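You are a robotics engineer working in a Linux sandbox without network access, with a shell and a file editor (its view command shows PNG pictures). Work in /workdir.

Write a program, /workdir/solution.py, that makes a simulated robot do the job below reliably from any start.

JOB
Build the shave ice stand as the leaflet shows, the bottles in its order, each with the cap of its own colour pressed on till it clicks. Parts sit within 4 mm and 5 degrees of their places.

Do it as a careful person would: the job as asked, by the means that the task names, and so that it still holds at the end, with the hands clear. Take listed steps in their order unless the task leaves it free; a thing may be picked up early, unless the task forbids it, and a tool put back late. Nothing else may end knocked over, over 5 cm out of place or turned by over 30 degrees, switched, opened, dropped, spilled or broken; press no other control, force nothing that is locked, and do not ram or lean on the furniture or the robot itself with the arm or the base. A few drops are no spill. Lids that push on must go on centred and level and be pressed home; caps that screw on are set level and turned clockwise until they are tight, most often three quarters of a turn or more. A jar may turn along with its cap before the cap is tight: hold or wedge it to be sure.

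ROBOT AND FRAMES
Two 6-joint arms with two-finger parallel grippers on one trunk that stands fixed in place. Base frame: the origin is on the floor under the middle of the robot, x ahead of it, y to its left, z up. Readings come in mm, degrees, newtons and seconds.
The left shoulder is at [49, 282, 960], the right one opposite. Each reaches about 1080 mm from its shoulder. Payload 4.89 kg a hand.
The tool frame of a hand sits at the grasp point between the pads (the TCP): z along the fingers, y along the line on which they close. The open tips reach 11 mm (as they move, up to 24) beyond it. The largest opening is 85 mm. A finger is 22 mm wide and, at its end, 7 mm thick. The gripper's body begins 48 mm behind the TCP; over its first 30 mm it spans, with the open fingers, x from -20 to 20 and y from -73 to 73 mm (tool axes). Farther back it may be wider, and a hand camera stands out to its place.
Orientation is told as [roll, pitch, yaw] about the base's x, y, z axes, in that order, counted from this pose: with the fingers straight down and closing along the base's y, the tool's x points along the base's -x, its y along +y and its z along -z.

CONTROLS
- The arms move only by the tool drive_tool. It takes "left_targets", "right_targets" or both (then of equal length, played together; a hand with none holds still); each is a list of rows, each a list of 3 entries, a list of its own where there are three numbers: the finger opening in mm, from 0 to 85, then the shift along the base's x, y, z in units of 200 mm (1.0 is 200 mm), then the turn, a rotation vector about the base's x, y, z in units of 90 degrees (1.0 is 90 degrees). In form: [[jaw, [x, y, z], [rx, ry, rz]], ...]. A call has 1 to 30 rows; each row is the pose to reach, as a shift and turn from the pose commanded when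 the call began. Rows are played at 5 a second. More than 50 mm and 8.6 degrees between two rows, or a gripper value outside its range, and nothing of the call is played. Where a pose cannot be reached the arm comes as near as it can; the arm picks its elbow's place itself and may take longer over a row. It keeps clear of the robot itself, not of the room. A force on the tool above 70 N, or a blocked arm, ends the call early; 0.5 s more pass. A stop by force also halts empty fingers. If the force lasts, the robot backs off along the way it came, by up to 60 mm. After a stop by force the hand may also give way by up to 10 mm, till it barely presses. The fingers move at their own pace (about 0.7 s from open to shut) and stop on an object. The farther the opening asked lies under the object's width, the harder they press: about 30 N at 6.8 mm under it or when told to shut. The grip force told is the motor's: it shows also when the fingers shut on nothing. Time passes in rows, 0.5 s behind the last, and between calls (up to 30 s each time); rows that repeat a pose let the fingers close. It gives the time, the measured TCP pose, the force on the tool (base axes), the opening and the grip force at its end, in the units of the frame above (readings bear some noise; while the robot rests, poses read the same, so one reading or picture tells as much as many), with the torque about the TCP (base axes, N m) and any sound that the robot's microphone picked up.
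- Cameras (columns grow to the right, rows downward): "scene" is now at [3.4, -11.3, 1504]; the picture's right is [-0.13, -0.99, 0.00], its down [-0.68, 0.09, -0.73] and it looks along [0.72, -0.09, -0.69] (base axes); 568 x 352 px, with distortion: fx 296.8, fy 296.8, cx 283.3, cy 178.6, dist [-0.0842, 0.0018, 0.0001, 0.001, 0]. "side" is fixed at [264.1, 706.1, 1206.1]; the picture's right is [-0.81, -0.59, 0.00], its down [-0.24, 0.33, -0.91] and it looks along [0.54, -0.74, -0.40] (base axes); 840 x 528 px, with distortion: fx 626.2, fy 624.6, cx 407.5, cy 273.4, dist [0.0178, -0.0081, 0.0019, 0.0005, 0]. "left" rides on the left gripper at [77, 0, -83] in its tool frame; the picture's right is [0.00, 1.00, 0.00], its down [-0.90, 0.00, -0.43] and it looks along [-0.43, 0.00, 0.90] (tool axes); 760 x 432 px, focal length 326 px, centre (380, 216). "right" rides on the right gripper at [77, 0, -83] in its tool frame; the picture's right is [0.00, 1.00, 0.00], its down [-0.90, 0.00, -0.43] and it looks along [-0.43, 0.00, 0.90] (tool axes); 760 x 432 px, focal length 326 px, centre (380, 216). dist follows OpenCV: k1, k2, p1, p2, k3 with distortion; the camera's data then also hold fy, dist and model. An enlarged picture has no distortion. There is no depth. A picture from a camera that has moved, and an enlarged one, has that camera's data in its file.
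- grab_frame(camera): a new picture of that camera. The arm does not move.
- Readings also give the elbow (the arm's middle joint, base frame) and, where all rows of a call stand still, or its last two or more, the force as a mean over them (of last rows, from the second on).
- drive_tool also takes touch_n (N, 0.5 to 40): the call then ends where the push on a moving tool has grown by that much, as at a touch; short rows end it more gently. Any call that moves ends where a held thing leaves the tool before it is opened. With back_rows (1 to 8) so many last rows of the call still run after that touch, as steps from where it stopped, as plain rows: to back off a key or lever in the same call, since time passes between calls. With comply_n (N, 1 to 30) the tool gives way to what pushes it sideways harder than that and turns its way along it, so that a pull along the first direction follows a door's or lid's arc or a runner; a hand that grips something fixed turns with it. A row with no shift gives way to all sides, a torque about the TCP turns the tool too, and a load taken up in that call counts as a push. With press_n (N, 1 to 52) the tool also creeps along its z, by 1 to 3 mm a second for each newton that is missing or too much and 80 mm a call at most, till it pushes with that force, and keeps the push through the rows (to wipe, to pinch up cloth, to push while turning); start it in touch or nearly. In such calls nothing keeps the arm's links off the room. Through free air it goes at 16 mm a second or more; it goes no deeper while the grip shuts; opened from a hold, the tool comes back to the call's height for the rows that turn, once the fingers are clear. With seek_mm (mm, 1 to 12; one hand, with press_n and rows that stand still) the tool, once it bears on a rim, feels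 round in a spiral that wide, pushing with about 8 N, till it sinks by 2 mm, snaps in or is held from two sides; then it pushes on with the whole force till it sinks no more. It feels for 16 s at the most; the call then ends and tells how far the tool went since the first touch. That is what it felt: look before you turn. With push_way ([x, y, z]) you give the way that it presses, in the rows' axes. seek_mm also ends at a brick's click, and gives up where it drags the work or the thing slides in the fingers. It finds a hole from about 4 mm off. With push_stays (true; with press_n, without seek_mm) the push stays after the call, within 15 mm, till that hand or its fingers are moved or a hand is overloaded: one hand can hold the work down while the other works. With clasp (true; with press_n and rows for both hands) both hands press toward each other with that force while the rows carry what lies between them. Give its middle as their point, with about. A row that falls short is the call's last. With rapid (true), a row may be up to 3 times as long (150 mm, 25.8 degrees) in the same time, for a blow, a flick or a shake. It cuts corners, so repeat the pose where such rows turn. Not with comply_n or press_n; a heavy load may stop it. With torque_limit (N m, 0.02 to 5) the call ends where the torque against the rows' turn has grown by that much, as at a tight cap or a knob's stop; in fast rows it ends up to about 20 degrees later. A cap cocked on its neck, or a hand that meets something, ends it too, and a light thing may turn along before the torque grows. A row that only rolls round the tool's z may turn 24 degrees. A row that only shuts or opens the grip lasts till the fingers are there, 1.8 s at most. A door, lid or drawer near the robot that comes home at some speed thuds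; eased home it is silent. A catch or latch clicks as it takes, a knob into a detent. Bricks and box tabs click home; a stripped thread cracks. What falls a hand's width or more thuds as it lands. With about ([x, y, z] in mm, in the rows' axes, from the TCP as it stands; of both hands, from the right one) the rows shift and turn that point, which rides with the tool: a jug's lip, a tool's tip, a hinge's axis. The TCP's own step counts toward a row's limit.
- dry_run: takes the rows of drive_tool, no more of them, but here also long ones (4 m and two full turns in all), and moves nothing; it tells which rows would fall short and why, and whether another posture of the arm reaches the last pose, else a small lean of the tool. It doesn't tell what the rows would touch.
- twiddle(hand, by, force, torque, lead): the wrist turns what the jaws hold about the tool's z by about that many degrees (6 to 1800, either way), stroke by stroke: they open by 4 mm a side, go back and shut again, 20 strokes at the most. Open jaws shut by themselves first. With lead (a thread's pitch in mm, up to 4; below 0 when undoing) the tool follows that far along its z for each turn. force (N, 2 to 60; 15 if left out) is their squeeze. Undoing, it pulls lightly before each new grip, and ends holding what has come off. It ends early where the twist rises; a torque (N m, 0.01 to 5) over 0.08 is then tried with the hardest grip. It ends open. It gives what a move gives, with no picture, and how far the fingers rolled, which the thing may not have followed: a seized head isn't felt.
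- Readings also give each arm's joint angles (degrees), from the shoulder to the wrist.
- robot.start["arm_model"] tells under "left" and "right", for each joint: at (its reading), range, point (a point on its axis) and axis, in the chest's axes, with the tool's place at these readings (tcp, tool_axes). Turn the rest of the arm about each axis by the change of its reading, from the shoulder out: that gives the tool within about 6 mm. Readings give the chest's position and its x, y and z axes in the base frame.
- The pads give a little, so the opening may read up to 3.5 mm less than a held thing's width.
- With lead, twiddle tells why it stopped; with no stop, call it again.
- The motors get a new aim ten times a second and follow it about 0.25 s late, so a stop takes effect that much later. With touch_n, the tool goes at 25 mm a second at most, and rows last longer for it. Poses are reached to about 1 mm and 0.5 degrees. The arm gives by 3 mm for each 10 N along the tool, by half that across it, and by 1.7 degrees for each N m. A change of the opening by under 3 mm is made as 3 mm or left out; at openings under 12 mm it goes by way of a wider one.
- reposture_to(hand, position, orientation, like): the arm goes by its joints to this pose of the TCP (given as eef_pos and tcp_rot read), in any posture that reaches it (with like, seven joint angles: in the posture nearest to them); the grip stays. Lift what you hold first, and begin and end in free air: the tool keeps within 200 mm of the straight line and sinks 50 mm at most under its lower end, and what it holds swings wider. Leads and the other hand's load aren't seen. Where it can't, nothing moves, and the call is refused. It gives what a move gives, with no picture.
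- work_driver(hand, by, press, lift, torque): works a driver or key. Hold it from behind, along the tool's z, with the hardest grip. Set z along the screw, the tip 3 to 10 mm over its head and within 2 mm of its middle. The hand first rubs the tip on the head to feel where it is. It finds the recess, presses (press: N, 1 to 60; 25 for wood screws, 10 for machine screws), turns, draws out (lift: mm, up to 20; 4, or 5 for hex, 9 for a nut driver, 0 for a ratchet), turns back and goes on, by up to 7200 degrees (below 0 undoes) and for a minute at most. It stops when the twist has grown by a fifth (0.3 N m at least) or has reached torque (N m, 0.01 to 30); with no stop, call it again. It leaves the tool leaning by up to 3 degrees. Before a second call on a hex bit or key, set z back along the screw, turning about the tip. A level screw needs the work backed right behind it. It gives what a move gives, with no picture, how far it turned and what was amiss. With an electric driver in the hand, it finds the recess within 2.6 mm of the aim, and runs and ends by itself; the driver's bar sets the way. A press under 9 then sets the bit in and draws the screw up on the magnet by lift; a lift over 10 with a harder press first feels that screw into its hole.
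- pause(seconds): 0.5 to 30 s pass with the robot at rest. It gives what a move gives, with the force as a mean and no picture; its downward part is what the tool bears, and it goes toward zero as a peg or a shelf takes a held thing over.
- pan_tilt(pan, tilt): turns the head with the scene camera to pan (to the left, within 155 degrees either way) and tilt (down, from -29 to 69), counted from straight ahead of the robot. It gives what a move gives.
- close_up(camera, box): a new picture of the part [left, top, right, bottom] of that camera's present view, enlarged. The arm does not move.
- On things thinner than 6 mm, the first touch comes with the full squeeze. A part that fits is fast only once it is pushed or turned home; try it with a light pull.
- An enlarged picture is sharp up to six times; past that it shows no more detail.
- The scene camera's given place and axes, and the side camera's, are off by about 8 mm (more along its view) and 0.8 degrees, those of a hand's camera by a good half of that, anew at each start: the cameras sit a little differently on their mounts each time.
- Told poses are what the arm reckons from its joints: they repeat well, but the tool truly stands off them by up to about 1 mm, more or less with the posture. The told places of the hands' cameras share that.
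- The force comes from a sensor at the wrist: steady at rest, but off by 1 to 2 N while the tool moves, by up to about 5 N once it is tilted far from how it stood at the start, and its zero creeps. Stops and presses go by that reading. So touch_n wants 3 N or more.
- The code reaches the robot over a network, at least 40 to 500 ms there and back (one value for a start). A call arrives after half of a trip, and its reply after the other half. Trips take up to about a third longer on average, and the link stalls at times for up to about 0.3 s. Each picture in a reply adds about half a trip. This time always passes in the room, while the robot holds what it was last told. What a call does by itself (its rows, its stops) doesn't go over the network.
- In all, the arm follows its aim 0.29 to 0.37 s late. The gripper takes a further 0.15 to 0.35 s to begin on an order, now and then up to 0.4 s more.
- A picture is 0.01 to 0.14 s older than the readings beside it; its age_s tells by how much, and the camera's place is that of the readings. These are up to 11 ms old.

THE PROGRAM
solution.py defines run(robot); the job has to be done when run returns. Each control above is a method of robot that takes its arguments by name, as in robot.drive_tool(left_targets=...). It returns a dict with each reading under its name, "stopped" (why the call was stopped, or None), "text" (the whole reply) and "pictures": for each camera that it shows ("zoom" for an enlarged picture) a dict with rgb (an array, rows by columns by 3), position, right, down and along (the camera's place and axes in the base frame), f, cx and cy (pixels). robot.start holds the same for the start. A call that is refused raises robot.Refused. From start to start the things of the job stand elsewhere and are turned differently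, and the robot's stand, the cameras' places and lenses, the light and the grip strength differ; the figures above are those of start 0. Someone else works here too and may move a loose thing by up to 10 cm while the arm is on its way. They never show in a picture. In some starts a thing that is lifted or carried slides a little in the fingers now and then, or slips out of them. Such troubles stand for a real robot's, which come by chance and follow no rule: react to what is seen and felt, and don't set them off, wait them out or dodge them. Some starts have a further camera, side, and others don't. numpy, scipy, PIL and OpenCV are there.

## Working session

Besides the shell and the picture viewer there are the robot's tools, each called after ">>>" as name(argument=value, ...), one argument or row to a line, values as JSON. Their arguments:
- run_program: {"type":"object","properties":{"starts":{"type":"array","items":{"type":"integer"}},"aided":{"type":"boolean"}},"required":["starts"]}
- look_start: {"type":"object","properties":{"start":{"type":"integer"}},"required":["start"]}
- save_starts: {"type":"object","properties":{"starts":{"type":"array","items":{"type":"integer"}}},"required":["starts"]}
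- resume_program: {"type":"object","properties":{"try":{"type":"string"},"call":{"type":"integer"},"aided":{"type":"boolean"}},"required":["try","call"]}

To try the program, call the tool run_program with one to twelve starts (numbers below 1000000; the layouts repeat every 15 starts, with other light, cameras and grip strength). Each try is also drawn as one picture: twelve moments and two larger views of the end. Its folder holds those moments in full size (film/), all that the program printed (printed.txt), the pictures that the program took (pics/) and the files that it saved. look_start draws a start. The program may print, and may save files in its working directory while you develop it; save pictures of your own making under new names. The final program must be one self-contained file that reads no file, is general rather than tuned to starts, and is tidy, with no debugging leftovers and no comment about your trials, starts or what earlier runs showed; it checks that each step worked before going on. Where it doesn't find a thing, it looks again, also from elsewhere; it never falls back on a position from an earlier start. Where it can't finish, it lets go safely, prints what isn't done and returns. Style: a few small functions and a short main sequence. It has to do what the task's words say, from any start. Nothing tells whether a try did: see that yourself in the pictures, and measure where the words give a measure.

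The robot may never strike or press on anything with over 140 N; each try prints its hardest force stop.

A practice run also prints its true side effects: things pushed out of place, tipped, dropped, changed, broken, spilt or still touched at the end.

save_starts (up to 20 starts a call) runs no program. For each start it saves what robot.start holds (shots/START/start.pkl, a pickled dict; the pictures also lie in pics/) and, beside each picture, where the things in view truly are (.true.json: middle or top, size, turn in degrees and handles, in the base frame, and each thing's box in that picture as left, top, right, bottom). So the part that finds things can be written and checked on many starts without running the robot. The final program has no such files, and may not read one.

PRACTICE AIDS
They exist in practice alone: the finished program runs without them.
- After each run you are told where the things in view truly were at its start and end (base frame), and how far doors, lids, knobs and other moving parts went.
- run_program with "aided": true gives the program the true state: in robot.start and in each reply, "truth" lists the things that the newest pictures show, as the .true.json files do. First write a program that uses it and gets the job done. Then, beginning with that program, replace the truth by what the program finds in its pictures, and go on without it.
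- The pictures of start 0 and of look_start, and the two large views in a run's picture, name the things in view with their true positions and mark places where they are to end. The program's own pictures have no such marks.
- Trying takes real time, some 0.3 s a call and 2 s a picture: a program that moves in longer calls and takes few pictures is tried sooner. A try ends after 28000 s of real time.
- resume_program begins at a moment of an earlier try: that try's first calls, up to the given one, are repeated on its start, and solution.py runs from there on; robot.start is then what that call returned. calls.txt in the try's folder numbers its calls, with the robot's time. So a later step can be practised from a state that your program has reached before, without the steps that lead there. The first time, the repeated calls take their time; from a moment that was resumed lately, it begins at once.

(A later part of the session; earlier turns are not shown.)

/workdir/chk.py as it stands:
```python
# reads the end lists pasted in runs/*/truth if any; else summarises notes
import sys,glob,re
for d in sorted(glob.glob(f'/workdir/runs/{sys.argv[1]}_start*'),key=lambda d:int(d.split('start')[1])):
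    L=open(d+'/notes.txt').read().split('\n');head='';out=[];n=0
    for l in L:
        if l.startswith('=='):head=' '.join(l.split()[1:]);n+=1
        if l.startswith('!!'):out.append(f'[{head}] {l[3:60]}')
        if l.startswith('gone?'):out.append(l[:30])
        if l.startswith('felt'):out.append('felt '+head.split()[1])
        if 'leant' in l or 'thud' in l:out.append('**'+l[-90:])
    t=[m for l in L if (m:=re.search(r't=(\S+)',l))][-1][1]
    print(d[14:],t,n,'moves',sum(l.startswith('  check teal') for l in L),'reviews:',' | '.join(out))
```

```bash
cd /workdir && ls && wc -l src/* solution.py && cat build.sh && ls runs | tail -12
```

```text
S.pkl
S2.pkl
S3.pkl
__pycache__
brief.sh
build.sh
chk.py
dims.py
ed.py
exp1.py
exp2.py
geo0.py
kin.py
lib.py
m2.py
m3.py
metro.py
mont.py
pics
runs
see.py
shots
showlog.py
solution.py
src
src_v1
start0
t1.py
t10.py
t11.py
t2.py
t3.py
t4.py
t5.py
t6.py
t7.py
t8.py
t9.py
truth.py
v
   206 src/a_geometry.py
   106 src/b_parts.py
   108 src/c_arm.py
   360 src/d_vision.py
   265 src/e_plan.py
    87 src/f_robot.py
   195 src/g_world.py
   266 src/h_job.py
    66 src/y_dev.py
  1659 solution.py
  3318 total
#!/bin/bash
cd /workdir
if [ "$1" = final ]; then cat src/[a-x]_*.py | grep -v '#DEV' > solution.py; else cat src/[a-y]_*.py > solution.py; fi
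python -m py_compile solution.py && wc -l solution.py
009_start36
009_start37
009_start38
009_start40
010_start33
010_start35
010_start36
010_start37
010_start38
010_start40
010_start41
010_start42
```

```bash
cd /workdir && cat src/h_job.py
```

```text
# ---------------------------------------------------------------- picking and placing

NOZZLE_GAP, CAP_SHOULDER = 16.0, 16.9
MOST_MOVES = 90


def confirm(job, part, pictures):
    """Fits a loose part to a close picture, or finds it there anew. Returns whether it was where it was thought."""
    sure, pose = refined(job, part, pictures, ON_A_SURFACE)
    pose = nearest_spin(part.kind, pose, part.pose)
    note("confirm", round(sure, 2), np.r_[difference(part.pose, pose)].round(1))  #DEV
    if sure < SURE:
        rival = find(part, pictures, job.known(part))
        note("  rival", round(rival[0], 2))  #DEV
        if rival[0] > max(SURE, sure + 0.1):
            sure, pose = rival
    stayed = sure > DOUBTFUL and norm(np.r_[difference(part.pose, pose)] * [1, 1, 1, 0.6, 0.6, 0.6]) < 6
    part.pose = pose if sure > DOUBTFUL else None
    return stayed


def anything_gone(job, pictures, but):
    """Whether a part near the camera is plainly not where it was."""
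    for part in job.known(but):
        if part.kind not in (LEAFLET, BLOCK) and norm(part.middle - pictures[0].eye) < 420:
            tints = skin_tints(part, pictures, job.known())
            if len(tints) > 20 and tints.mean() < 0.08 and edge_share([part], pictures, job.known()) < 0.5:
                note("gone?", part, len(tints), tints.mean())  #DEV
                return True
    return False


def hover(job, part, move):
    """Brings the open hand near the part for a close look. Returns the tool pose that grips it, if the plan still holds."""
    arm, planned = job.arms[move.hand], part.pose
    arm.jaw = move.grip.opening
    travel(job, arm, shift(move.approach) @ move.pick)
    pictures = [arm.look()]
    stayed = confirm(job, part, pictures)
    job.shaken = part.pose is None or anything_gone(job, pictures, part)
    show(pictures[0], job.known())  #DEV
    return part.pose @ inv(planned) @ move.pick if stayed and not job.shaken else None


def pick_up(job, part, move, tool):
    arm, grip = job.arms[move.hand], move.grip
    arm.glide(shift(move.approach) @ tool, tool, step=8, touch_n=6)
    if norm(arm.pose[:3, 3] - tool[:3, 3]) > 3.5:
        arm.glide(shift(move.approach) @ arm.pose)
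        raise Setback("the hand met something")
    arm.set_jaw(12 if grip.cost >= LOOSE else grip.width - (4 if part.kind is CUP else 8))
    if arm.empty or arm.read("width") > grip.width + 4:
        arm.let_go(grip.opening, move.approach)
        raise Setback("the grip missed")
    off_aim = np.r_[difference(np.eye(4), inv(arm.pose) @ tool)] * [1, 0, 1, 0, 1, 0]
    arm.held, part.pose = part.at(twist(off_aim) @ inv(grip.pose)), None
    rises = shift(np.outer([28, 45, 70], Z)) @ tool
    free = clearance(move.hand, inverse(move.hand, rises), grip.width, job.known(), arm.held) > 1.5
    arm.glide(rises[free.argmax()], step=10)


def measure_in_hand(job, arm, pictures):
    """Sees how the part now lies in the fingers; it may have slid or turned between the pads."""
    tool, best = arm.pose, (0.25, arm.held.pose)
    was = arm.held.pose  #DEV
    slides = [np.eye(4)] + [shift(10 * way) for way in (Z, X, -X, -Z)] + list(turn(Y, [-12, 12, -25, 25]))
    for k, slide in enumerate(slides):
        carried = arm.held.at(tool @ slide @ arm.held.pose)
        fit({carried: doubt((3, 0.5, 0.3), (0.3, 4, 0.3), tool @ turn(Y, -38))}, pictures, job.known(), (6, 4, 2, 1, 0.7))
        best = max(best, (edge_share([carried], pictures, job.known()) - 0.1 * (k > 0), inv(tool) @ carried.pose), key=lambda match: match[0])
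        if best[0] > 0.7:
            break
    arm.held.pose = nearest_spin(arm.held.kind, best[1], arm.held.pose)
    note("in hand", k, round(best[0], 2), np.r_[difference(was, arm.held.pose)].round(1))  #DEV


def aim(job, part, move):
    """The tool pose that puts the held part where the move is to end, from one picture of both."""
    arm = job.arms[move.hand]
    if move.grip.cost >= LOOSE:
        return move.place
    pictures = [arm.look()]
    if part.kind is not SIGN:    # the fingers hide all of the sign but its post
        measure_in_hand(job, arm, pictures)
    carried = arm.held.at(arm.pose @ arm.held.pose)
    goal = nearest_spin(part.kind, move.goal, carried.pose)
    if move.is_seat:
        was = part.host.pose  #DEV
        share = track_stand(job, pictures, job.known() + [carried])
        note("host", round(share, 2), np.r_[difference(was, part.host.pose)].round(1))  #DEV
        if share < DOUBTFUL:
            raise Setback("the stand is not where it was")
        goal = seat_of(part, carried.pose)
    show(pictures[0], job.known() + [carried])  #DEV
    tool = goal @ inv(arm.held.pose)
    postures = inverse(arm.hand, line(arm.pose, tool, 6), slack=4)
    if clearance(arm.hand, postures, move.grip.width + 2, job.known()).min() < -2:
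        raise Setback("it has slid too far in the fingers")
    return tool


def lower(arm, tool, entry):
    """Lowers the held part till it touches. Returns how far short of the tool pose that was."""
    if arm.above(tool) > entry + 4:
        arm.glide(shift(Z * max(arm.above(tool), entry + 10)) @ tool, shift(Z * (entry + 5)) @ tool)
    if arm.above(tool) < 12 or not arm.glide(shift(Z * max(entry - 10, 0)) @ tool, step=2, touch_n=5):
        arm.glide(shift(-3 * Z) @ tool, step=3, touch_n=5)
    note("short by", (arm.pose[:3, 3] - tool[:3, 3]).round(1))  #DEV
    return arm.above(tool)


def insert(job, part, move):
    """Puts the held part into its seat. Where it catches on a rim, it feels for the way in."""
    arm, entry, enough = job.arms[move.hand], ENTRY[part.kind], 5 if part.kind is CAP else 2.5
    for _ in range(1 if part.kind is SIGN else 3):
        tool = aim(job, part, move)
        tool = spoil(tool, part)  #DEV
        if lower(arm, tool, entry) < enough:
            return
        if part.kind is not CUP:
            arm.press(12, seek_mm=4)
            note("felt", (arm.pose[:3, 3] - tool[:3, 3]).round(1))  #DEV
            if 2.5 < arm.above(tool) < entry - 4:
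                arm.glide(shift(-Z * (arm.above(tool) + 3)) @ arm.pose, step=3, touch_n=8)
        if arm.clicked or arm.above(aim(job, part, move)) < enough:
            return
        arm.glide(shift(Z * (entry + 15 - arm.above(tool))) @ arm.pose, step=8)
    raise Setback("it doesn't go in")


def check_seated(job, arm, part):
    """Whether a part that the hand has just left sits in its seat, with nothing amiss around it."""
    pictures = [arm.look()]
    track_stand(job, pictures, job.known())
    sure, pose = refined(job, part, pictures, UNSEATED_DOUBT)
    note("after", round(sure, 2), (moved(pose, part.kind.middle) - moved(seat_of(part, pose), part.kind.middle)).round(1), difference(seat_of(part, pose), pose)[1].round(1), "clicked" * arm.clicked)  #DEV
    show(pictures[0], job.known())  #DEV
    return sure > DOUBTFUL and sits(part, pose, within=4) and not anything_gone(job, pictures, part)


def put_down(job, part, move):
    arm = job.arms[move.hand]
    travel(job, arm, shift(Z * (ENTRY[part.kind] * move.is_seat + 15)) @ move.place)
    if move.is_seat:
        insert(job, part, move)
    else:
        lower(arm, aim(job, part, move), 0)
    pose = arm.pose @ arm.held.pose
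    arm.let_go(move.grip.opening, move.retreat)
    if move.is_seat:
        part.pose, part.done = part.host.pose @ part.seat, arm.clicked or part.kind is not CAP
        job.shaken = not check_seated(job, arm, part)
    else:
        part.pose, pictures = nearest_spin(part.kind, move.goal, pose), [arm.look()]
        confirm(job, part, pictures)
        job.shaken = part.pose is None
        show(pictures[0], job.known())  #DEV


def press_home(job, cap, move):
    """Presses a cap that sits on its bottle, with the fingers on either side of its nozzle, till it clicks."""
    arm = job.arms[move.hand]
    ends = moved(move.place, np.array([(x, 0, fingertips(NOZZLE_GAP)) for x in (-11, 11)]))
    contact = ends[0] + (ends[1] - ends[0]) * np.clip(0.5 + (ends[0, 2] - ends[1, 2]), 0, 1)
    tool = shift(moved(cap.host.pose @ cap.seat, Z * CAP_SHOULDER) - contact) @ move.place
    arm.jaw = NOZZLE_GAP
    travel(job, arm, shift(35 * Z) @ tool)
    lower(arm, tool, 0)
    for force in (30, 52):
        if not arm.clicked:
            arm.press(force)
    cap.presses += 1
    cap.done = arm.clicked or cap.presses > 2
    arm.let_go(move.grip.opening, move.retreat)
    if not arm.clicked:
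        raise Setback("no click was heard")
    job.shaken = not check_seated(job, arm, cap)


def free_hand(job, move):
    """After a setback, puts what the hand still holds back where it came from, and draws the hand back."""
    arm = job.arms[move.hand]
    with suppress(Setback):
        if arm.held:
            arm.glide(shift(20 * Z) @ arm.pose, step=10)
            travel(job, arm, shift(30 * Z) @ move.pick)
    with suppress(Setback):
        if arm.held:
            arm.glide(shift(Z * (TABLE - arm.pose[2, 3])) @ arm.pose, step=2, touch_n=4)
    with suppress(Setback):
        if arm.jaw < move.grip.opening:
            arm.let_go(move.grip.opening, move.approach if arm.held else 70 * Z)


# ---------------------------------------------------------------- the job

def choose(job, parts):
    """The nearest of the parts that can be moved on, with its move; else a thing that is in the way of one."""
    parts = sorted((part for part in parts if part.pose is not None), key=lambda part: 0 if sits(part, part.pose) else part.middle[0])
    for part in parts:
        move = next_move(part, job.ground, job.known(part))
        if move:
            return part, move
    for part in parts:
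        others = [other for other in job.loose() if other is not part]
        wanted = next_move(part, job.ground, [thing for thing in job.known(part) if thing not in others])
        for other in in_the_way(wanted, others) if wanted else ():
            move = next_move(other, job.ground, job.known(other), shun=part.middle)
            if move:
                return other, move
    return None, None


def carry_out(job, part, move):
    note("==", part, move.hand, move.grip.width, round(move.grip.cost, 1), "seat" if move.is_seat else "stop", angle_between(move.pick[:3, 2], -Z).round(), angle_between(move.place[:3, 2], -Z).round())  #DEV
    job.arms[move.hand].clicked = False
    try:
        if part.kind is CAP and sits(part, part.pose, within=5):
            press_home(job, part, move)
        elif (tool := hover(job, part, move)) is not None:
            pick_up(job, part, move, tool)
            put_down(job, part, move)
        else:
            distrust(part, move)
            note("!! moved")  #DEV
    except Setback as setback:
        print(f"{part}: {setback}")
        note("!!", setback)  #DEV
        job.shaken = True
        distrust(part, move)
        free_hand(job, move)


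def build(job):
    """Works through the leaflet's steps, and ends once a look at the whole table shows nothing left to do."""
    just_looked, idle = True, 0
    for _ in range(MOST_MOVES):
        snapshot(job)  #DEV
        waiting = next((parts for step in job.steps if (parts := [part for part in step if not part.done])), [])
        part, move = (None, None) if job.shaken else choose(job, waiting)
        if move:
            carry_out(job, part, move)
            just_looked, idle = False, 0
        elif just_looked and (not waiting or idle > 1):
            return
        else:
            with suppress(Setback):
                review(job)
            job.shaken, just_looked, idle = False, True, idle + 1


def run(robot):
    job = Job(robot)
    for _ in range(3):
        if resume(job): break  #DEV
        with suppress(Setback):
            survey(job)
            break
    if job.ground is not None:
        build(job)
    with suppress(Setback):
        park(job)
    missing = [str(part) for part in job.parts if not part.done]
    print("Not done: " + ", ".join(missing) if missing else "The stand is built.")
```

>>> run_program(
  starts=[43,44,45,48,49,51,55,56],
)

```text
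start 43: the program ran to its end; ended at 1164 s after 464 calls; force stops 0; side effects: none; picture: runs/011_start43/film.png
truly, at the start (base frame, mm): stand base middle [891.0, -101.0, 752.0], turned -88.0 degrees; five-hole rail middle [701.0, 107.0, 745.0], turned -88.0 degrees; three-hole rail middle [657.0, -275.0, 745.0], turned -98.0 degrees; surfboard sign middle [949.0, -397.0, 833.0], turned -99.0 degrees; stepped end block middle [752.0, -302.0, 769.0], turned -7.0 degrees; stepped end block middle [859.0, -435.0, 769.0], turned 144.0 degrees; cherry bottle middle [1098.0, 245.0, 795.0], turned 55.0 degrees; mango bottle middle [966.0, 366.0, 795.0], turned 66.0 degrees; lemon bottle middle [885.0, 295.0, 795.0], turned -84.0 degrees; lime bottle middle [879.0, 132.0, 795.0], turned -180.0 degrees; coconut bottle middle [975.0, 245.0, 795.0], turned 141.0 degrees; shave ice cup middle [715.0, -521.0, 770.0], turned 63.0 degrees; shave ice cup middle [908.0, -624.0, 770.0], turned 153.0 degrees; shave ice cup middle [1098.0, -446.0, 770.0], turned -65.0 degrees; nozzle cap middle [810.0, 142.0, 750.0], turned 172.0 degrees; nozzle cap middle [819.0, 297.0, 750.0], turned -113.0 degrees
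truly, at the end (base frame, mm): stand base middle [891.0, -101.0, 752.0], turned -88.0 degrees; five-hole rail middle [914.0, -99.0, 807.0], turned -88.0 degrees; three-hole rail middle [840.0, -102.0, 782.0], turned -89.0 degrees; surfboard sign middle [965.0, -98.0, 850.0], turned -89.0 degrees; stepped end block middle [872.0, 59.0, 786.0], turned -88.0 degrees; stepped end block middle [881.0, -261.0, 786.0], turned -88.0 degrees; cherry bottle middle [910.0, 15.0, 812.0], turned 42.0 degrees; mango bottle middle [913.0, -42.0, 812.0], turned 26.0 degrees; lemon bottle middle [913.0, -99.0, 812.0], turned -120.0 degrees; lime bottle middle [915.0, -155.0, 812.0], turned -164.0 degrees; coconut bottle middle [918.0, -213.0, 812.0], turned 119.0 degrees; shave ice cup middle [842.0, -192.0, 787.0], turned 85.0 degrees; shave ice cup middle [838.0, -12.0, 787.0], turned 82.0 degrees; shave ice cup middle [839.0, -102.0, 787.0], turned -92.0 degrees; nozzle cap middle [910.0, 15.0, 876.0], turned 88.0 degrees; nozzle cap middle [913.0, -42.0, 876.0], turned 157.0 degrees
green bottle: it slipped out of the fingers
pink cup: it slipped out of the fingers
pink cup: the grip missed
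The stand is built.

start 44: the program ran to its end; ended at 1157 s after 447 calls; force stops 0; side effects: none; picture: runs/011_start44/film.png
truly, at the start (base frame, mm): stand base middle [879.0, -39.0, 752.0], turned -94.0 degrees; five-hole rail middle [683.0, 193.0, 745.0], turned -89.0 degrees; three-hole rail middle [686.0, -219.0, 745.0], turned -87.0 degrees; surfboard sign middle [996.0, -348.0, 833.0], turned -105.0 degrees; stepped end block middle [617.0, -289.0, 769.0], turned -1.0 degrees; stepped end block middle [806.0, -326.0, 769.0], turned -75.0 degrees; cherry bottle middle [893.0, 341.0, 795.0], turned -128.0 degrees; mango bottle middle [855.0, 266.0, 795.0], turned -97.0 degrees; lemon bottle middle [657.0, 420.0, 795.0], turned -150.0 degrees; lime bottle middle [939.0, 209.0, 795.0], turned 33.0 degrees; coconut bottle middle [758.0, 365.0, 795.0], turned -167.0 degrees; shave ice cup middle [741.0, -469.0, 770.0], turned 26.0 degrees; shave ice cup middle [831.0, -519.0, 770.0], turned 175.0 degrees; shave ice cup middle [934.0, -484.0, 770.0], turned -22.0 degrees; nozzle cap middle [859.0, 202.0, 750.0], turned 151.0 degrees; nozzle cap middle [914.0, 276.0, 750.0], turned 165.0 degrees
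truly, at the end (base frame, mm): stand base middle [876.0, -42.0, 752.0], turned -95.0 degrees; five-hole rail middle [898.0, -43.0, 807.0], turned -95.0 degrees; three-hole rail middle [824.0, -37.0, 782.0], turned -95.0 degrees; surfboard sign middle [950.0, -49.0, 850.0], turned -95.0 degrees; stepped end block middle [846.0, -200.0, 786.0], turned -95.0 degrees; stepped end block middle [875.0, 119.0, 786.0], turned -95.0 degrees; cherry bottle middle [908.0, 71.0, 812.0], turned -180.0 degrees; mango bottle middle [903.0, 13.0, 812.0], turned -160.0 degrees; lemon bottle middle [898.0, -43.0, 812.0], turned 179.0 degrees; lime bottle middle [893.0, -100.0, 812.0], turned 6.0 degrees; coconut bottle middle [888.0, -157.0, 812.0], turned -128.0 degrees; shave ice cup middle [832.0, 53.0, 787.0], turned 59.0 degrees; shave ice cup middle [816.0, -126.0, 787.0], turned -156.0 degrees; shave ice cup middle [825.0, -36.0, 787.0], turned 10.0 degrees; nozzle cap middle [908.0, 71.0, 876.0], turned 151.0 degrees; nozzle cap middle [903.0, 13.0, 876.0], turned 146.0 degrees
white end block: it has slid too far in the fingers
tan five-hole rail: it slipped out of the fingers
blue bottle: it slipped out of the fingers
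The stand is built.

start 45: the program ran to its end; ended at 1232 s after 469 calls; force stops 0; side effects: none; picture: runs/011_start45/film.png
truly, at the start (base frame, mm): stand base middle [865.0, -100.0, 752.0], turned -90.0 degrees; five-hole rail middle [675.0, 109.0, 745.0], turned -87.0 degrees; three-hole rail middle [680.0, -300.0, 745.0], turned -91.0 degrees; surfboard sign middle [902.0, -405.0, 833.0], turned -53.0 degrees; stepped end block middle [626.0, -214.0, 769.0], turned 0.0 degrees; stepped end block middle [767.0, -366.0, 769.0], turned -160.0 degrees; cherry bottle middle [1084.0, 167.0, 795.0], turned 1.0 degrees; mango bottle middle [919.0, 154.0, 795.0], turned -41.0 degrees; lemon bottle middle [1039.0, 249.0, 795.0], turned 147.0 degrees; lime bottle middle [776.0, 327.0, 795.0], turned -98.0 degrees; coconut bottle middle [969.0, 376.0, 795.0], turned -73.0 degrees; shave ice cup middle [738.0, -557.0, 770.0], turned 23.0 degrees; shave ice cup middle [891.0, -550.0, 770.0], turned 109.0 degrees; shave ice cup middle [1124.0, -378.0, 770.0], turned -76.0 degrees; nozzle cap middle [842.0, 193.0, 750.0], turned 178.0 degrees; nozzle cap middle [759.0, 149.0, 750.0], turned 93.0 degrees
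truly, at the end (base frame, mm): stand base middle [865.0, -100.0, 752.0], turned -90.0 degrees; five-hole rail middle [887.0, -101.0, 807.0], turned -90.0 degrees; three-hole rail middle [813.0, -100.0, 782.0], turned 90.0 degrees; surfboard sign middle [939.0, -101.0, 850.0], turned -90.0 degrees; stepped end block middle [850.0, -260.0, 786.0], turned -90.0 degrees; stepped end block middle [850.0, 60.0, 786.0], turned -90.0 degrees; cherry bottle middle [888.0, 14.0, 812.0], turned -37.0 degrees; mango bottle middle [888.0, -43.0, 812.0], turned -56.0 degrees; lemon bottle middle [887.0, -100.0, 812.0], turned 114.0 degrees; lime bottle middle [887.0, -156.0, 812.0], turned -123.0 degrees; coconut bottle middle [887.0, -213.0, 812.0], turned -108.0 degrees; shave ice cup middle [814.0, -10.0, 787.0], turned 45.0 degrees; shave ice cup middle [813.0, -189.0, 787.0], turned 93.0 degrees; shave ice cup middle [815.0, -99.0, 787.0], turned -97.0 degrees; nozzle cap middle [888.0, 14.0, 876.0], turned 95.0 degrees; nozzle cap middle [888.0, -43.0, 876.0], turned 154.0 degrees
pink cup: it slipped out of the fingers
pink cup: it slipped out of the fingers
pink cup: it slipped out of the fingers
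The stand is built.

start 48: the program ran to its end; ended at 1277 s after 464 calls; force stops 0; side effects: none; picture: runs/011_start48/film.png
truly, at the start (base frame, mm): stand base middle [901.0, -50.0, 752.0], turned -91.0 degrees; five-hole rail middle [669.0, 150.0, 745.0], turned -94.0 degrees; three-hole rail middle [662.0, -225.0, 745.0], turned -88.0 degrees; surfboard sign middle [915.0, -324.0, 833.0], turned -95.0 degrees; stepped end block middle [802.0, -268.0, 769.0], turned -93.0 degrees; stepped end block middle [786.0, -363.0, 769.0], turned 82.0 degrees; cherry bottle middle [816.0, 317.0, 795.0], turned 177.0 degrees; mango bottle middle [1053.0, 290.0, 795.0], turned 53.0 degrees; lemon bottle middle [788.0, 245.0, 795.0], turned -179.0 degrees; lime bottle middle [855.0, 215.0, 795.0], turned -136.0 degrees; coconut bottle middle [949.0, 203.0, 795.0], turned -26.0 degrees; shave ice cup middle [747.0, -467.0, 770.0], turned 148.0 degrees; shave ice cup middle [941.0, -511.0, 770.0], turned -162.0 degrees; shave ice cup middle [1057.0, -403.0, 770.0], turned -163.0 degrees; nozzle cap middle [1107.0, 195.0, 750.0], turned -96.0 degrees; nozzle cap middle [960.0, 355.0, 750.0], turned -147.0 degrees
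truly, at the end (base frame, mm): stand base middle [901.0, -50.0, 752.0], turned -91.0 degrees; five-hole rail middle [924.0, -49.0, 807.0], turned -91.0 degrees; three-hole rail middle [850.0, -48.0, 782.0], turned -91.0 degrees; surfboard sign middle [1036.0, -52.0, 821.0], turned -91.0 degrees; stepped end block middle [890.0, 110.0, 786.0], turned -91.0 degrees; stepped end block middle [884.0, -209.0, 786.0], turned -91.0 degrees; cherry bottle middle [926.0, 63.0, 812.0], turned 172.0 degrees; mango bottle middle [924.0, 6.0, 812.0], turned 20.0 degrees; lemon bottle middle [924.0, -51.0, 812.0], turned 138.0 degrees; lime bottle middle [922.0, -108.0, 812.0], turned -133.0 degrees; coconut bottle middle [922.0, -164.0, 812.0], turned -45.0 degrees; shave ice cup middle [852.0, 41.0, 787.0], turned -175.0 degrees; shave ice cup middle [850.0, -48.0, 787.0], turned -127.0 degrees; shave ice cup middle [849.0, -138.0, 787.0], turned -167.0 degrees; nozzle cap middle [926.0, 63.0, 876.0], turned 139.0 degrees; nozzle cap middle [924.0, 6.0, 876.0], turned -176.0 degrees
brown sign: it slipped out of the fingers
Not done: brown sign

start 49: the program ran to its end; ended at 1075 s after 409 calls; force stops 0; side effects: none; picture: runs/011_start49/film.png
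truly, at the start (base frame, mm): stand base middle [881.0, -92.0, 752.0], turned -93.0 degrees; five-hole rail middle [691.0, 95.0, 745.0], turned -88.0 degrees; three-hole rail middle [698.0, -294.0, 745.0], turned -89.0 degrees; surfboard sign middle [957.0, -374.0, 833.0], turned -92.0 degrees; stepped end block middle [822.0, -320.0, 769.0], turned -98.0 degrees; stepped end block middle [712.0, -560.0, 769.0], turned -13.0 degrees; cherry bottle middle [819.0, 206.0, 795.0], turned -173.0 degrees; mango bottle middle [960.0, 380.0, 795.0], turned 106.0 degrees; lemon bottle middle [750.0, 337.0, 795.0], turned -88.0 degrees; lime bottle middle [838.0, 275.0, 795.0], turned -87.0 degrees; coconut bottle middle [923.0, 187.0, 795.0], turned -162.0 degrees; shave ice cup middle [1093.0, -470.0, 770.0], turned 161.0 degrees; shave ice cup middle [820.0, -435.0, 770.0], turned -92.0 degrees; shave ice cup middle [880.0, -628.0, 770.0], turned -59.0 degrees; nozzle cap middle [771.0, 280.0, 750.0], turned 111.0 degrees; nozzle cap middle [689.0, 364.0, 750.0], turned -6.0 degrees
truly, at the end (base frame, mm): stand base middle [881.0, -92.0, 752.0], turned -93.0 degrees; five-hole rail middle [904.0, -93.0, 807.0], turned -93.0 degrees; three-hole rail middle [830.0, -90.0, 782.0], turned 87.0 degrees; surfboard sign middle [956.0, -96.0, 850.0], turned -93.0 degrees; stepped end block middle [859.0, -251.0, 786.0], turned -93.0 degrees; stepped end block middle [874.0, 68.0, 786.0], turned -93.0 degrees; cherry bottle middle [910.0, 20.0, 812.0], turned 118.0 degrees; mango bottle middle [907.0, -37.0, 812.0], turned 42.0 degrees; lemon bottle middle [904.0, -94.0, 812.0], turned -111.0 degrees; lime bottle middle [902.0, -150.0, 812.0], turned -106.0 degrees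; coconut bottle middle [900.0, -208.0, 812.0], turned 179.0 degrees; shave ice cup middle [826.0, -180.0, 787.0], turned 160.0 degrees; shave ice cup middle [830.0, -90.0, 787.0], turned -61.0 degrees; shave ice cup middle [835.0, 1.0, 787.0], turned -20.0 degrees; nozzle cap middle [910.0, 20.0, 876.0], turned 139.0 degrees; nozzle cap middle [907.0, -37.0, 876.0], turned 145.0 degrees
tan five-hole rail: it slipped out of the fingers
yellow cap: it slipped out of the fingers
The stand is built.

start 51: the program ran to its end; ended at 1085 s after 364 calls; force stops 0; side effects: none; picture: runs/011_start51/film.png
truly, at the start (base frame, mm): stand base middle [860.0, -101.0, 752.0], turned -90.0 degrees; five-hole rail middle [670.0, 245.0, 745.0], turned 79.0 degrees; three-hole rail middle [676.0, -257.0, 745.0], turned -98.0 degrees; surfboard sign middle [966.0, -388.0, 833.0], turned -77.0 degrees; stepped end block middle [815.0, -326.0, 769.0], turned -97.0 degrees; stepped end block middle [842.0, -385.0, 769.0], turned -95.0 degrees; cherry bottle middle [839.0, 257.0, 795.0], turned 1.0 degrees; mango bottle middle [1017.0, 38.0, 795.0], turned 57.0 degrees; lemon bottle middle [844.0, 148.0, 795.0], turned 170.0 degrees; lime bottle middle [1043.0, 249.0, 795.0], turned -146.0 degrees; coconut bottle middle [947.0, 247.0, 795.0], turned 131.0 degrees; shave ice cup middle [699.0, -553.0, 770.0], turned 170.0 degrees; shave ice cup middle [937.0, -525.0, 770.0], turned -98.0 degrees; shave ice cup middle [1105.0, -361.0, 770.0], turned -123.0 degrees; nozzle cap middle [711.0, 11.0, 750.0], turned 122.0 degrees; nozzle cap middle [909.0, 125.0, 750.0], turned -64.0 degrees
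truly, at the end (base frame, mm): stand base middle [859.0, -104.0, 752.0], turned -91.0 degrees; five-hole rail middle [881.0, -104.0, 807.0], turned 90.0 degrees; three-hole rail middle [808.0, -103.0, 782.0], turned -91.0 degrees; surfboard sign middle [933.0, -105.0, 850.0], turned -91.0 degrees; stepped end block middle [843.0, -264.0, 786.0], turned -90.0 degrees; stepped end block middle [846.0, 57.0, 786.0], turned -91.0 degrees; cherry bottle middle [883.0, 10.0, 812.0], turned -24.0 degrees; mango bottle middle [883.0, -47.0, 812.0], turned 68.0 degrees; lemon bottle middle [882.0, -104.0, 812.0], turned 142.0 degrees; lime bottle middle [882.0, -161.0, 812.0], turned -174.0 degrees; coconut bottle middle [881.0, -218.0, 812.0], turned 103.0 degrees; shave ice cup middle [807.0, -193.0, 787.0], turned -151.0 degrees; shave ice cup middle [809.0, -14.0, 787.0], turned -63.0 degrees; shave ice cup middle [807.0, -103.0, 787.0], turned -119.0 degrees; nozzle cap middle [883.0, 10.0, 876.0], turned 140.0 degrees; nozzle cap middle [883.0, -47.0, 876.0], turned -174.0 degrees
The stand is built.

start 55: the program ran to its end; ended at 1199 s after 430 calls; force stops 0; side effects: none; picture: runs/011_start55/film.png
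truly, at the start (base frame, mm): stand base middle [847.0, -17.0, 752.0], turned -88.0 degrees; five-hole rail middle [685.0, 150.0, 745.0], turned -89.0 degrees; three-hole rail middle [672.0, -322.0, 745.0], turned -86.0 degrees; surfboard sign middle [975.0, -357.0, 833.0], turned -82.0 degrees; stepped end block middle [824.0, -251.0, 769.0], turned -70.0 degrees; stepped end block middle [1112.0, -399.0, 769.0], turned 18.0 degrees; cherry bottle middle [851.0, 295.0, 795.0], turned -43.0 degrees; mango bottle middle [967.0, 314.0, 795.0], turned 87.0 degrees; lemon bottle middle [814.0, 224.0, 795.0], turned 52.0 degrees; lime bottle middle [967.0, 233.0, 795.0], turned 33.0 degrees; coconut bottle middle [886.0, 215.0, 795.0], turned -167.0 degrees; shave ice cup middle [784.0, -335.0, 770.0], turned 106.0 degrees; shave ice cup middle [832.0, -513.0, 770.0], turned 122.0 degrees; shave ice cup middle [894.0, -414.0, 770.0], turned -75.0 degrees; nozzle cap middle [712.0, 394.0, 750.0], turned 37.0 degrees; nozzle cap middle [783.0, 297.0, 750.0], turned 46.0 degrees
truly, at the end (base frame, mm): stand base middle [847.0, -17.0, 752.0], turned -88.0 degrees; five-hole rail middle [868.0, -16.0, 807.0], turned -88.0 degrees; three-hole rail middle [795.0, -19.0, 782.0], turned 92.0 degrees; surfboard sign middle [920.0, -14.0, 850.0], turned -88.0 degrees; stepped end block middle [827.0, 142.0, 786.0], turned -88.0 degrees; stepped end block middle [836.0, -178.0, 786.0], turned -88.0 degrees; cherry bottle middle [864.0, 98.0, 812.0], turned -37.0 degrees; mango bottle middle [866.0, 40.0, 812.0], turned 69.0 degrees; lemon bottle middle [869.0, -16.0, 812.0], turned 5.0 degrees; lime bottle middle [871.0, -73.0, 812.0], turned -8.0 degrees; coconut bottle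 middle [872.0, -130.0, 812.0], turned -143.0 degrees; shave ice cup middle [792.0, 71.0, 787.0], turned -11.0 degrees; shave ice cup middle [798.0, -107.0, 787.0], turned 156.0 degrees; shave ice cup middle [795.0, -18.0, 787.0], turned -43.0 degrees; nozzle cap middle [864.0, 98.0, 876.0], turned 123.0 degrees; nozzle cap middle [866.0, 40.0, 876.0], turned 158.0 degrees
tan five-hole rail: it slipped out of the fingers
pink cup: stopped in row 1 (right hand): the held thing left the tool; the commanded pose is now the measured one
The stand is built.

start 56: the program ran to its end; ended at 819 s after 332 calls; force stops 0; side effects: none; picture: runs/011_start56/film.png
truly, at the start (base frame, mm): stand base middle [865.0, -100.0, 752.0], turned -90.0 degrees; five-hole rail middle [683.0, 273.0, 745.0], turned 77.0 degrees; three-hole rail middle [656.0, -252.0, 745.0], turned -91.0 degrees; surfboard sign middle [945.0, -363.0, 833.0], turned -81.0 degrees; stepped end block middle [816.0, -336.0, 769.0], turned 89.0 degrees; stepped end block middle [833.0, -378.0, 769.0], turned -93.0 degrees; cherry bottle middle [1073.0, 195.0, 795.0], turned 3.0 degrees; mango bottle middle [933.0, 229.0, 795.0], turned 85.0 degrees; lemon bottle middle [958.0, 309.0, 795.0], turned 0.0 degrees; lime bottle middle [861.0, 146.0, 795.0], turned 58.0 degrees; coconut bottle middle [1034.0, 321.0, 795.0], turned 102.0 degrees; shave ice cup middle [723.0, -523.0, 770.0], turned 0.0 degrees; shave ice cup middle [892.0, -490.0, 770.0], turned 116.0 degrees; shave ice cup middle [1064.0, -391.0, 770.0], turned -3.0 degrees; nozzle cap middle [792.0, 232.0, 750.0], turned -76.0 degrees; nozzle cap middle [849.0, 285.0, 750.0], turned -30.0 degrees
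truly, at the end (base frame, mm): stand base middle [865.0, -100.0, 752.0], turned -90.0 degrees; five-hole rail middle [888.0, -101.0, 807.0], turned 90.0 degrees; three-hole rail middle [814.0, -100.0, 782.0], turned -90.0 degrees; surfboard sign middle [939.0, -101.0, 850.0], turned -90.0 degrees; stepped end block middle [851.0, 60.0, 786.0], turned -90.0 degrees; stepped end block middle [850.0, -261.0, 786.0], turned -90.0 degrees; cherry bottle middle [889.0, 13.0, 812.0], turned -13.0 degrees; mango bottle middle [889.0, -44.0, 812.0], turned 45.0 degrees; lemon bottle middle [887.0, -101.0, 812.0], turned -49.0 degrees; lime bottle middle [888.0, -159.0, 812.0], turned 34.0 degrees; coconut bottle middle [887.0, -215.0, 812.0], turned 71.0 degrees; shave ice cup middle [814.0, -190.0, 787.0], turned 27.0 degrees; shave ice cup middle [814.0, -11.0, 787.0], turned 157.0 degrees; shave ice cup middle [815.0, -101.0, 787.0], turned -56.0 degrees; nozzle cap middle [889.0, 13.0, 876.0], turned 140.0 degrees; nozzle cap middle [889.0, -44.0, 876.0], turned 140.0 degrees
The stand is built.
```

```bash
cd /workdir && python chk.py 011; cat brief.sh; cat see.py; ls runs/011_start48 | head -30; tail -40 runs/011_start48/notes.txt | cut -c1-200
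```

```text
011_start43 1164/1694 26 moves 5 reviews: felt end | [green bottle right 38 0.0 seat 20.0 20.0] it slipped out of the fingers | [pink cup right 57.5 0.0 seat 0.0 0.0] it slipped out of the fingers | [pink cup right 57.5 0.0 seat 10.0 10.0] the grip missed
011_start44 1157/1726 27 moves 4 reviews: felt end | [white end block right 18 0.0 seat 0.0 0.0] it has slid too far in the fingers | [tan five-hole rail right 54 0.2 seat 10.0 10.0] it slipped out of the fingers | [blue bottle left 38 0.0 seat 30.0 30.0] it slipped out of the fingers
011_start45 1232/1784 29 moves 4 reviews: [pink cup right 57.5 0.0 seat 0.0 0.0] it slipped out of the fingers | [pink cup right 57.5 0.0 seat 37.0 40.0] it slipped out of the fingers | **-0.7] w54.0/54 g0  stopped in row 8 (right hand): the held thing left the tool heard: thud | [pink cup right 57.5 0.0 seat 0.0 0.0] it slipped out of the fingers
011_start48 1277/1863 25 moves 5 reviews: gone? orange cap 41 0.02706838 | felt sign | [brown sign right 11.8 0.5 seat 50.0 50.0] it slipped out of the fingers
011_start49 1075/1583 26 moves 3 reviews: [tan five-hole rail right 54 0.2 seat 10.0 10.0] it slipped out of the fingers | [yellow cap left 26 0.0 seat 54.0 60.0] it slipped out of the fingers
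011_start51 1085/1569 25 moves 1 reviews: felt end
011_start55 1199/1779 28 moves 3 reviews: **-0.4] w46.0/46 g0  stopped in row 9 (right hand): the held thing left the tool heard: thud | [tan five-hole rail right 54 0.2 seat 10.0 10.0] it slipped out of the fingers | [pink cup right 57.5 0.0 seat 10.0 10.0] stopped in row 1 (right hand): the held thing left the to
011_start56 819/1270 23 moves 1 reviews: 
#!/bin/bash
# brief.sh run [pattern from]
awk "/${2:-.}/{f=1} f" runs/$1/notes.txt | grep -v -E '^   [0-9]|^  check|^votes|^cameras' | sed 's/^   pic /#/' | awk '/^==/{printf "\n"} /^  search/&&!g{next} /^==/{g=1} {printf "%s | ", $0}' | sed -E 's/ +/ /g; s/-?0\.( |\])/0\1/g; s/array//g; s/\[ /[/g; s/ \]/]/g' | cut -c1-${3:-600}; echo
from lib import *
# see.py cols scale run:n ...
ims=[];lab=[]
for a in sys.argv[3:]:
    if ':' in a: run,a=a.split(':')
    raw=a.endswith('r');pic,parts=shot(run,int(a.rstrip('r')));im=np.uint8(pic.rgb).copy()
    for part in [] if raw else parts:
        for q in pic.project(pic.outline(part,parts)[0]):cv2.circle(im,tuple(np.int32(q*16)),12,(255,0,255) if part.colour not in('pink','red') else (0,255,0),-1,cv2.LINE_AA,4)
    ims.append(im);lab.append(f'{run[4:]} {a}')
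sheet(ims,lab,'v/a.png',int(sys.argv[1]),float(sys.argv[2]))
calls.txt
film
film.png
look004.pkl
look006.pkl
look008.pkl
look010.pkl
look012.pkl
look016.pkl
look018.pkl
look020.pkl
look022.pkl
look024.pkl
look027.pkl
look032.pkl
look037.pkl
look040.pkl
look045.pkl
look051.pkl
look053.pkl
look058.pkl
look064.pkl
look067.pkl
look069.pkl
look071.pkl
look073.pkl
look075.pkl
look079.pkl
look081.pkl
look083.pkl
   461 t=1237/1793 r [ 900.5  -80.8 1049.6] F[-0.7 -0.3 -0.6] w84.7/85 g0   
   462 t=1242/1797 r [ 860.4  -39.9 1059.9] F[-0.8  0.   0. ] w84.7/85 g0   
  check teal base 0.79 [ 0. -0.  0.] [ 0.  0. -0.] False
  check tan five-hole rail 0.95 [-0.1  0.   0.2] [ 0.1 -0.1  0.1] True
  check brown three-hole rail 0.81 [-0.   0.   0.2] [ 0.  -0.   0.1] True
  check red bottle 0.69 [-0.1  0.2  1.1] [0.9 0.  0. ] True
  check orange bottle 0.86 [-0.2 -0.2  1.4] [0.2 0.1 0. ] True
  check yellow bottle 0.87 [ 0.1 -0.2  1.4] [-0.2 -0.2 -0. ] True
  check green bottle 0.63 [ 0.4 -0.2 -1.1] [ 0.3 -1.5  0. ] True
  check blue bottle 0.69 [ 0.2 -0.5 -0.9] [-1.  -0.9 -0. ] True
  check pink cup 0.8 [-0.2  0.   0.4] [ 0.5  0.9 -0. ] True
  check pink cup 0.79 [-0.2 -0.   0.6] [ 0.2  0.8 -0. ] True
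  check pink cup 0.79 [-0.1  0.1  0.4] [ 0.4  0.6 -0. ] True
  check red cap 0.82 [ 0.1 -0.1 -0.5] [-0.1  0.3  0. ] True
  check orange cap 0.86 [ 0.   0.1 -0.4] [-0.1  0.4 -0. ] True
  check yellow cap 0.85 [-0.   0.1 -0.3] [-0.4  0.2 -0. ] True
  check green cap 0.83 [ 0.   0.  -0.4] [-0.  -0.4  0. ] True
  check blue cap 0.83 [ 0.1  0.  -0.5] [-0.1  0.  -0. ] True
  search brown sign 0.0 None False
   pic 416
   pic 418
   pic 420
   pic 422
   pic 424
   pic 428
   pic 430
   pic 432
   pic 434
   pic 436
   pic 439
   pic 441
   pic 443
   pic 446
   pic 449
   pic 453
   pic 455
   pic 457
   pic 460
   pic 463
   464 t=1277/1863 r [ 399.6 -559.3 1100.2] F[-0.4  0.8 -0.3] w84.7/85 g0   
```

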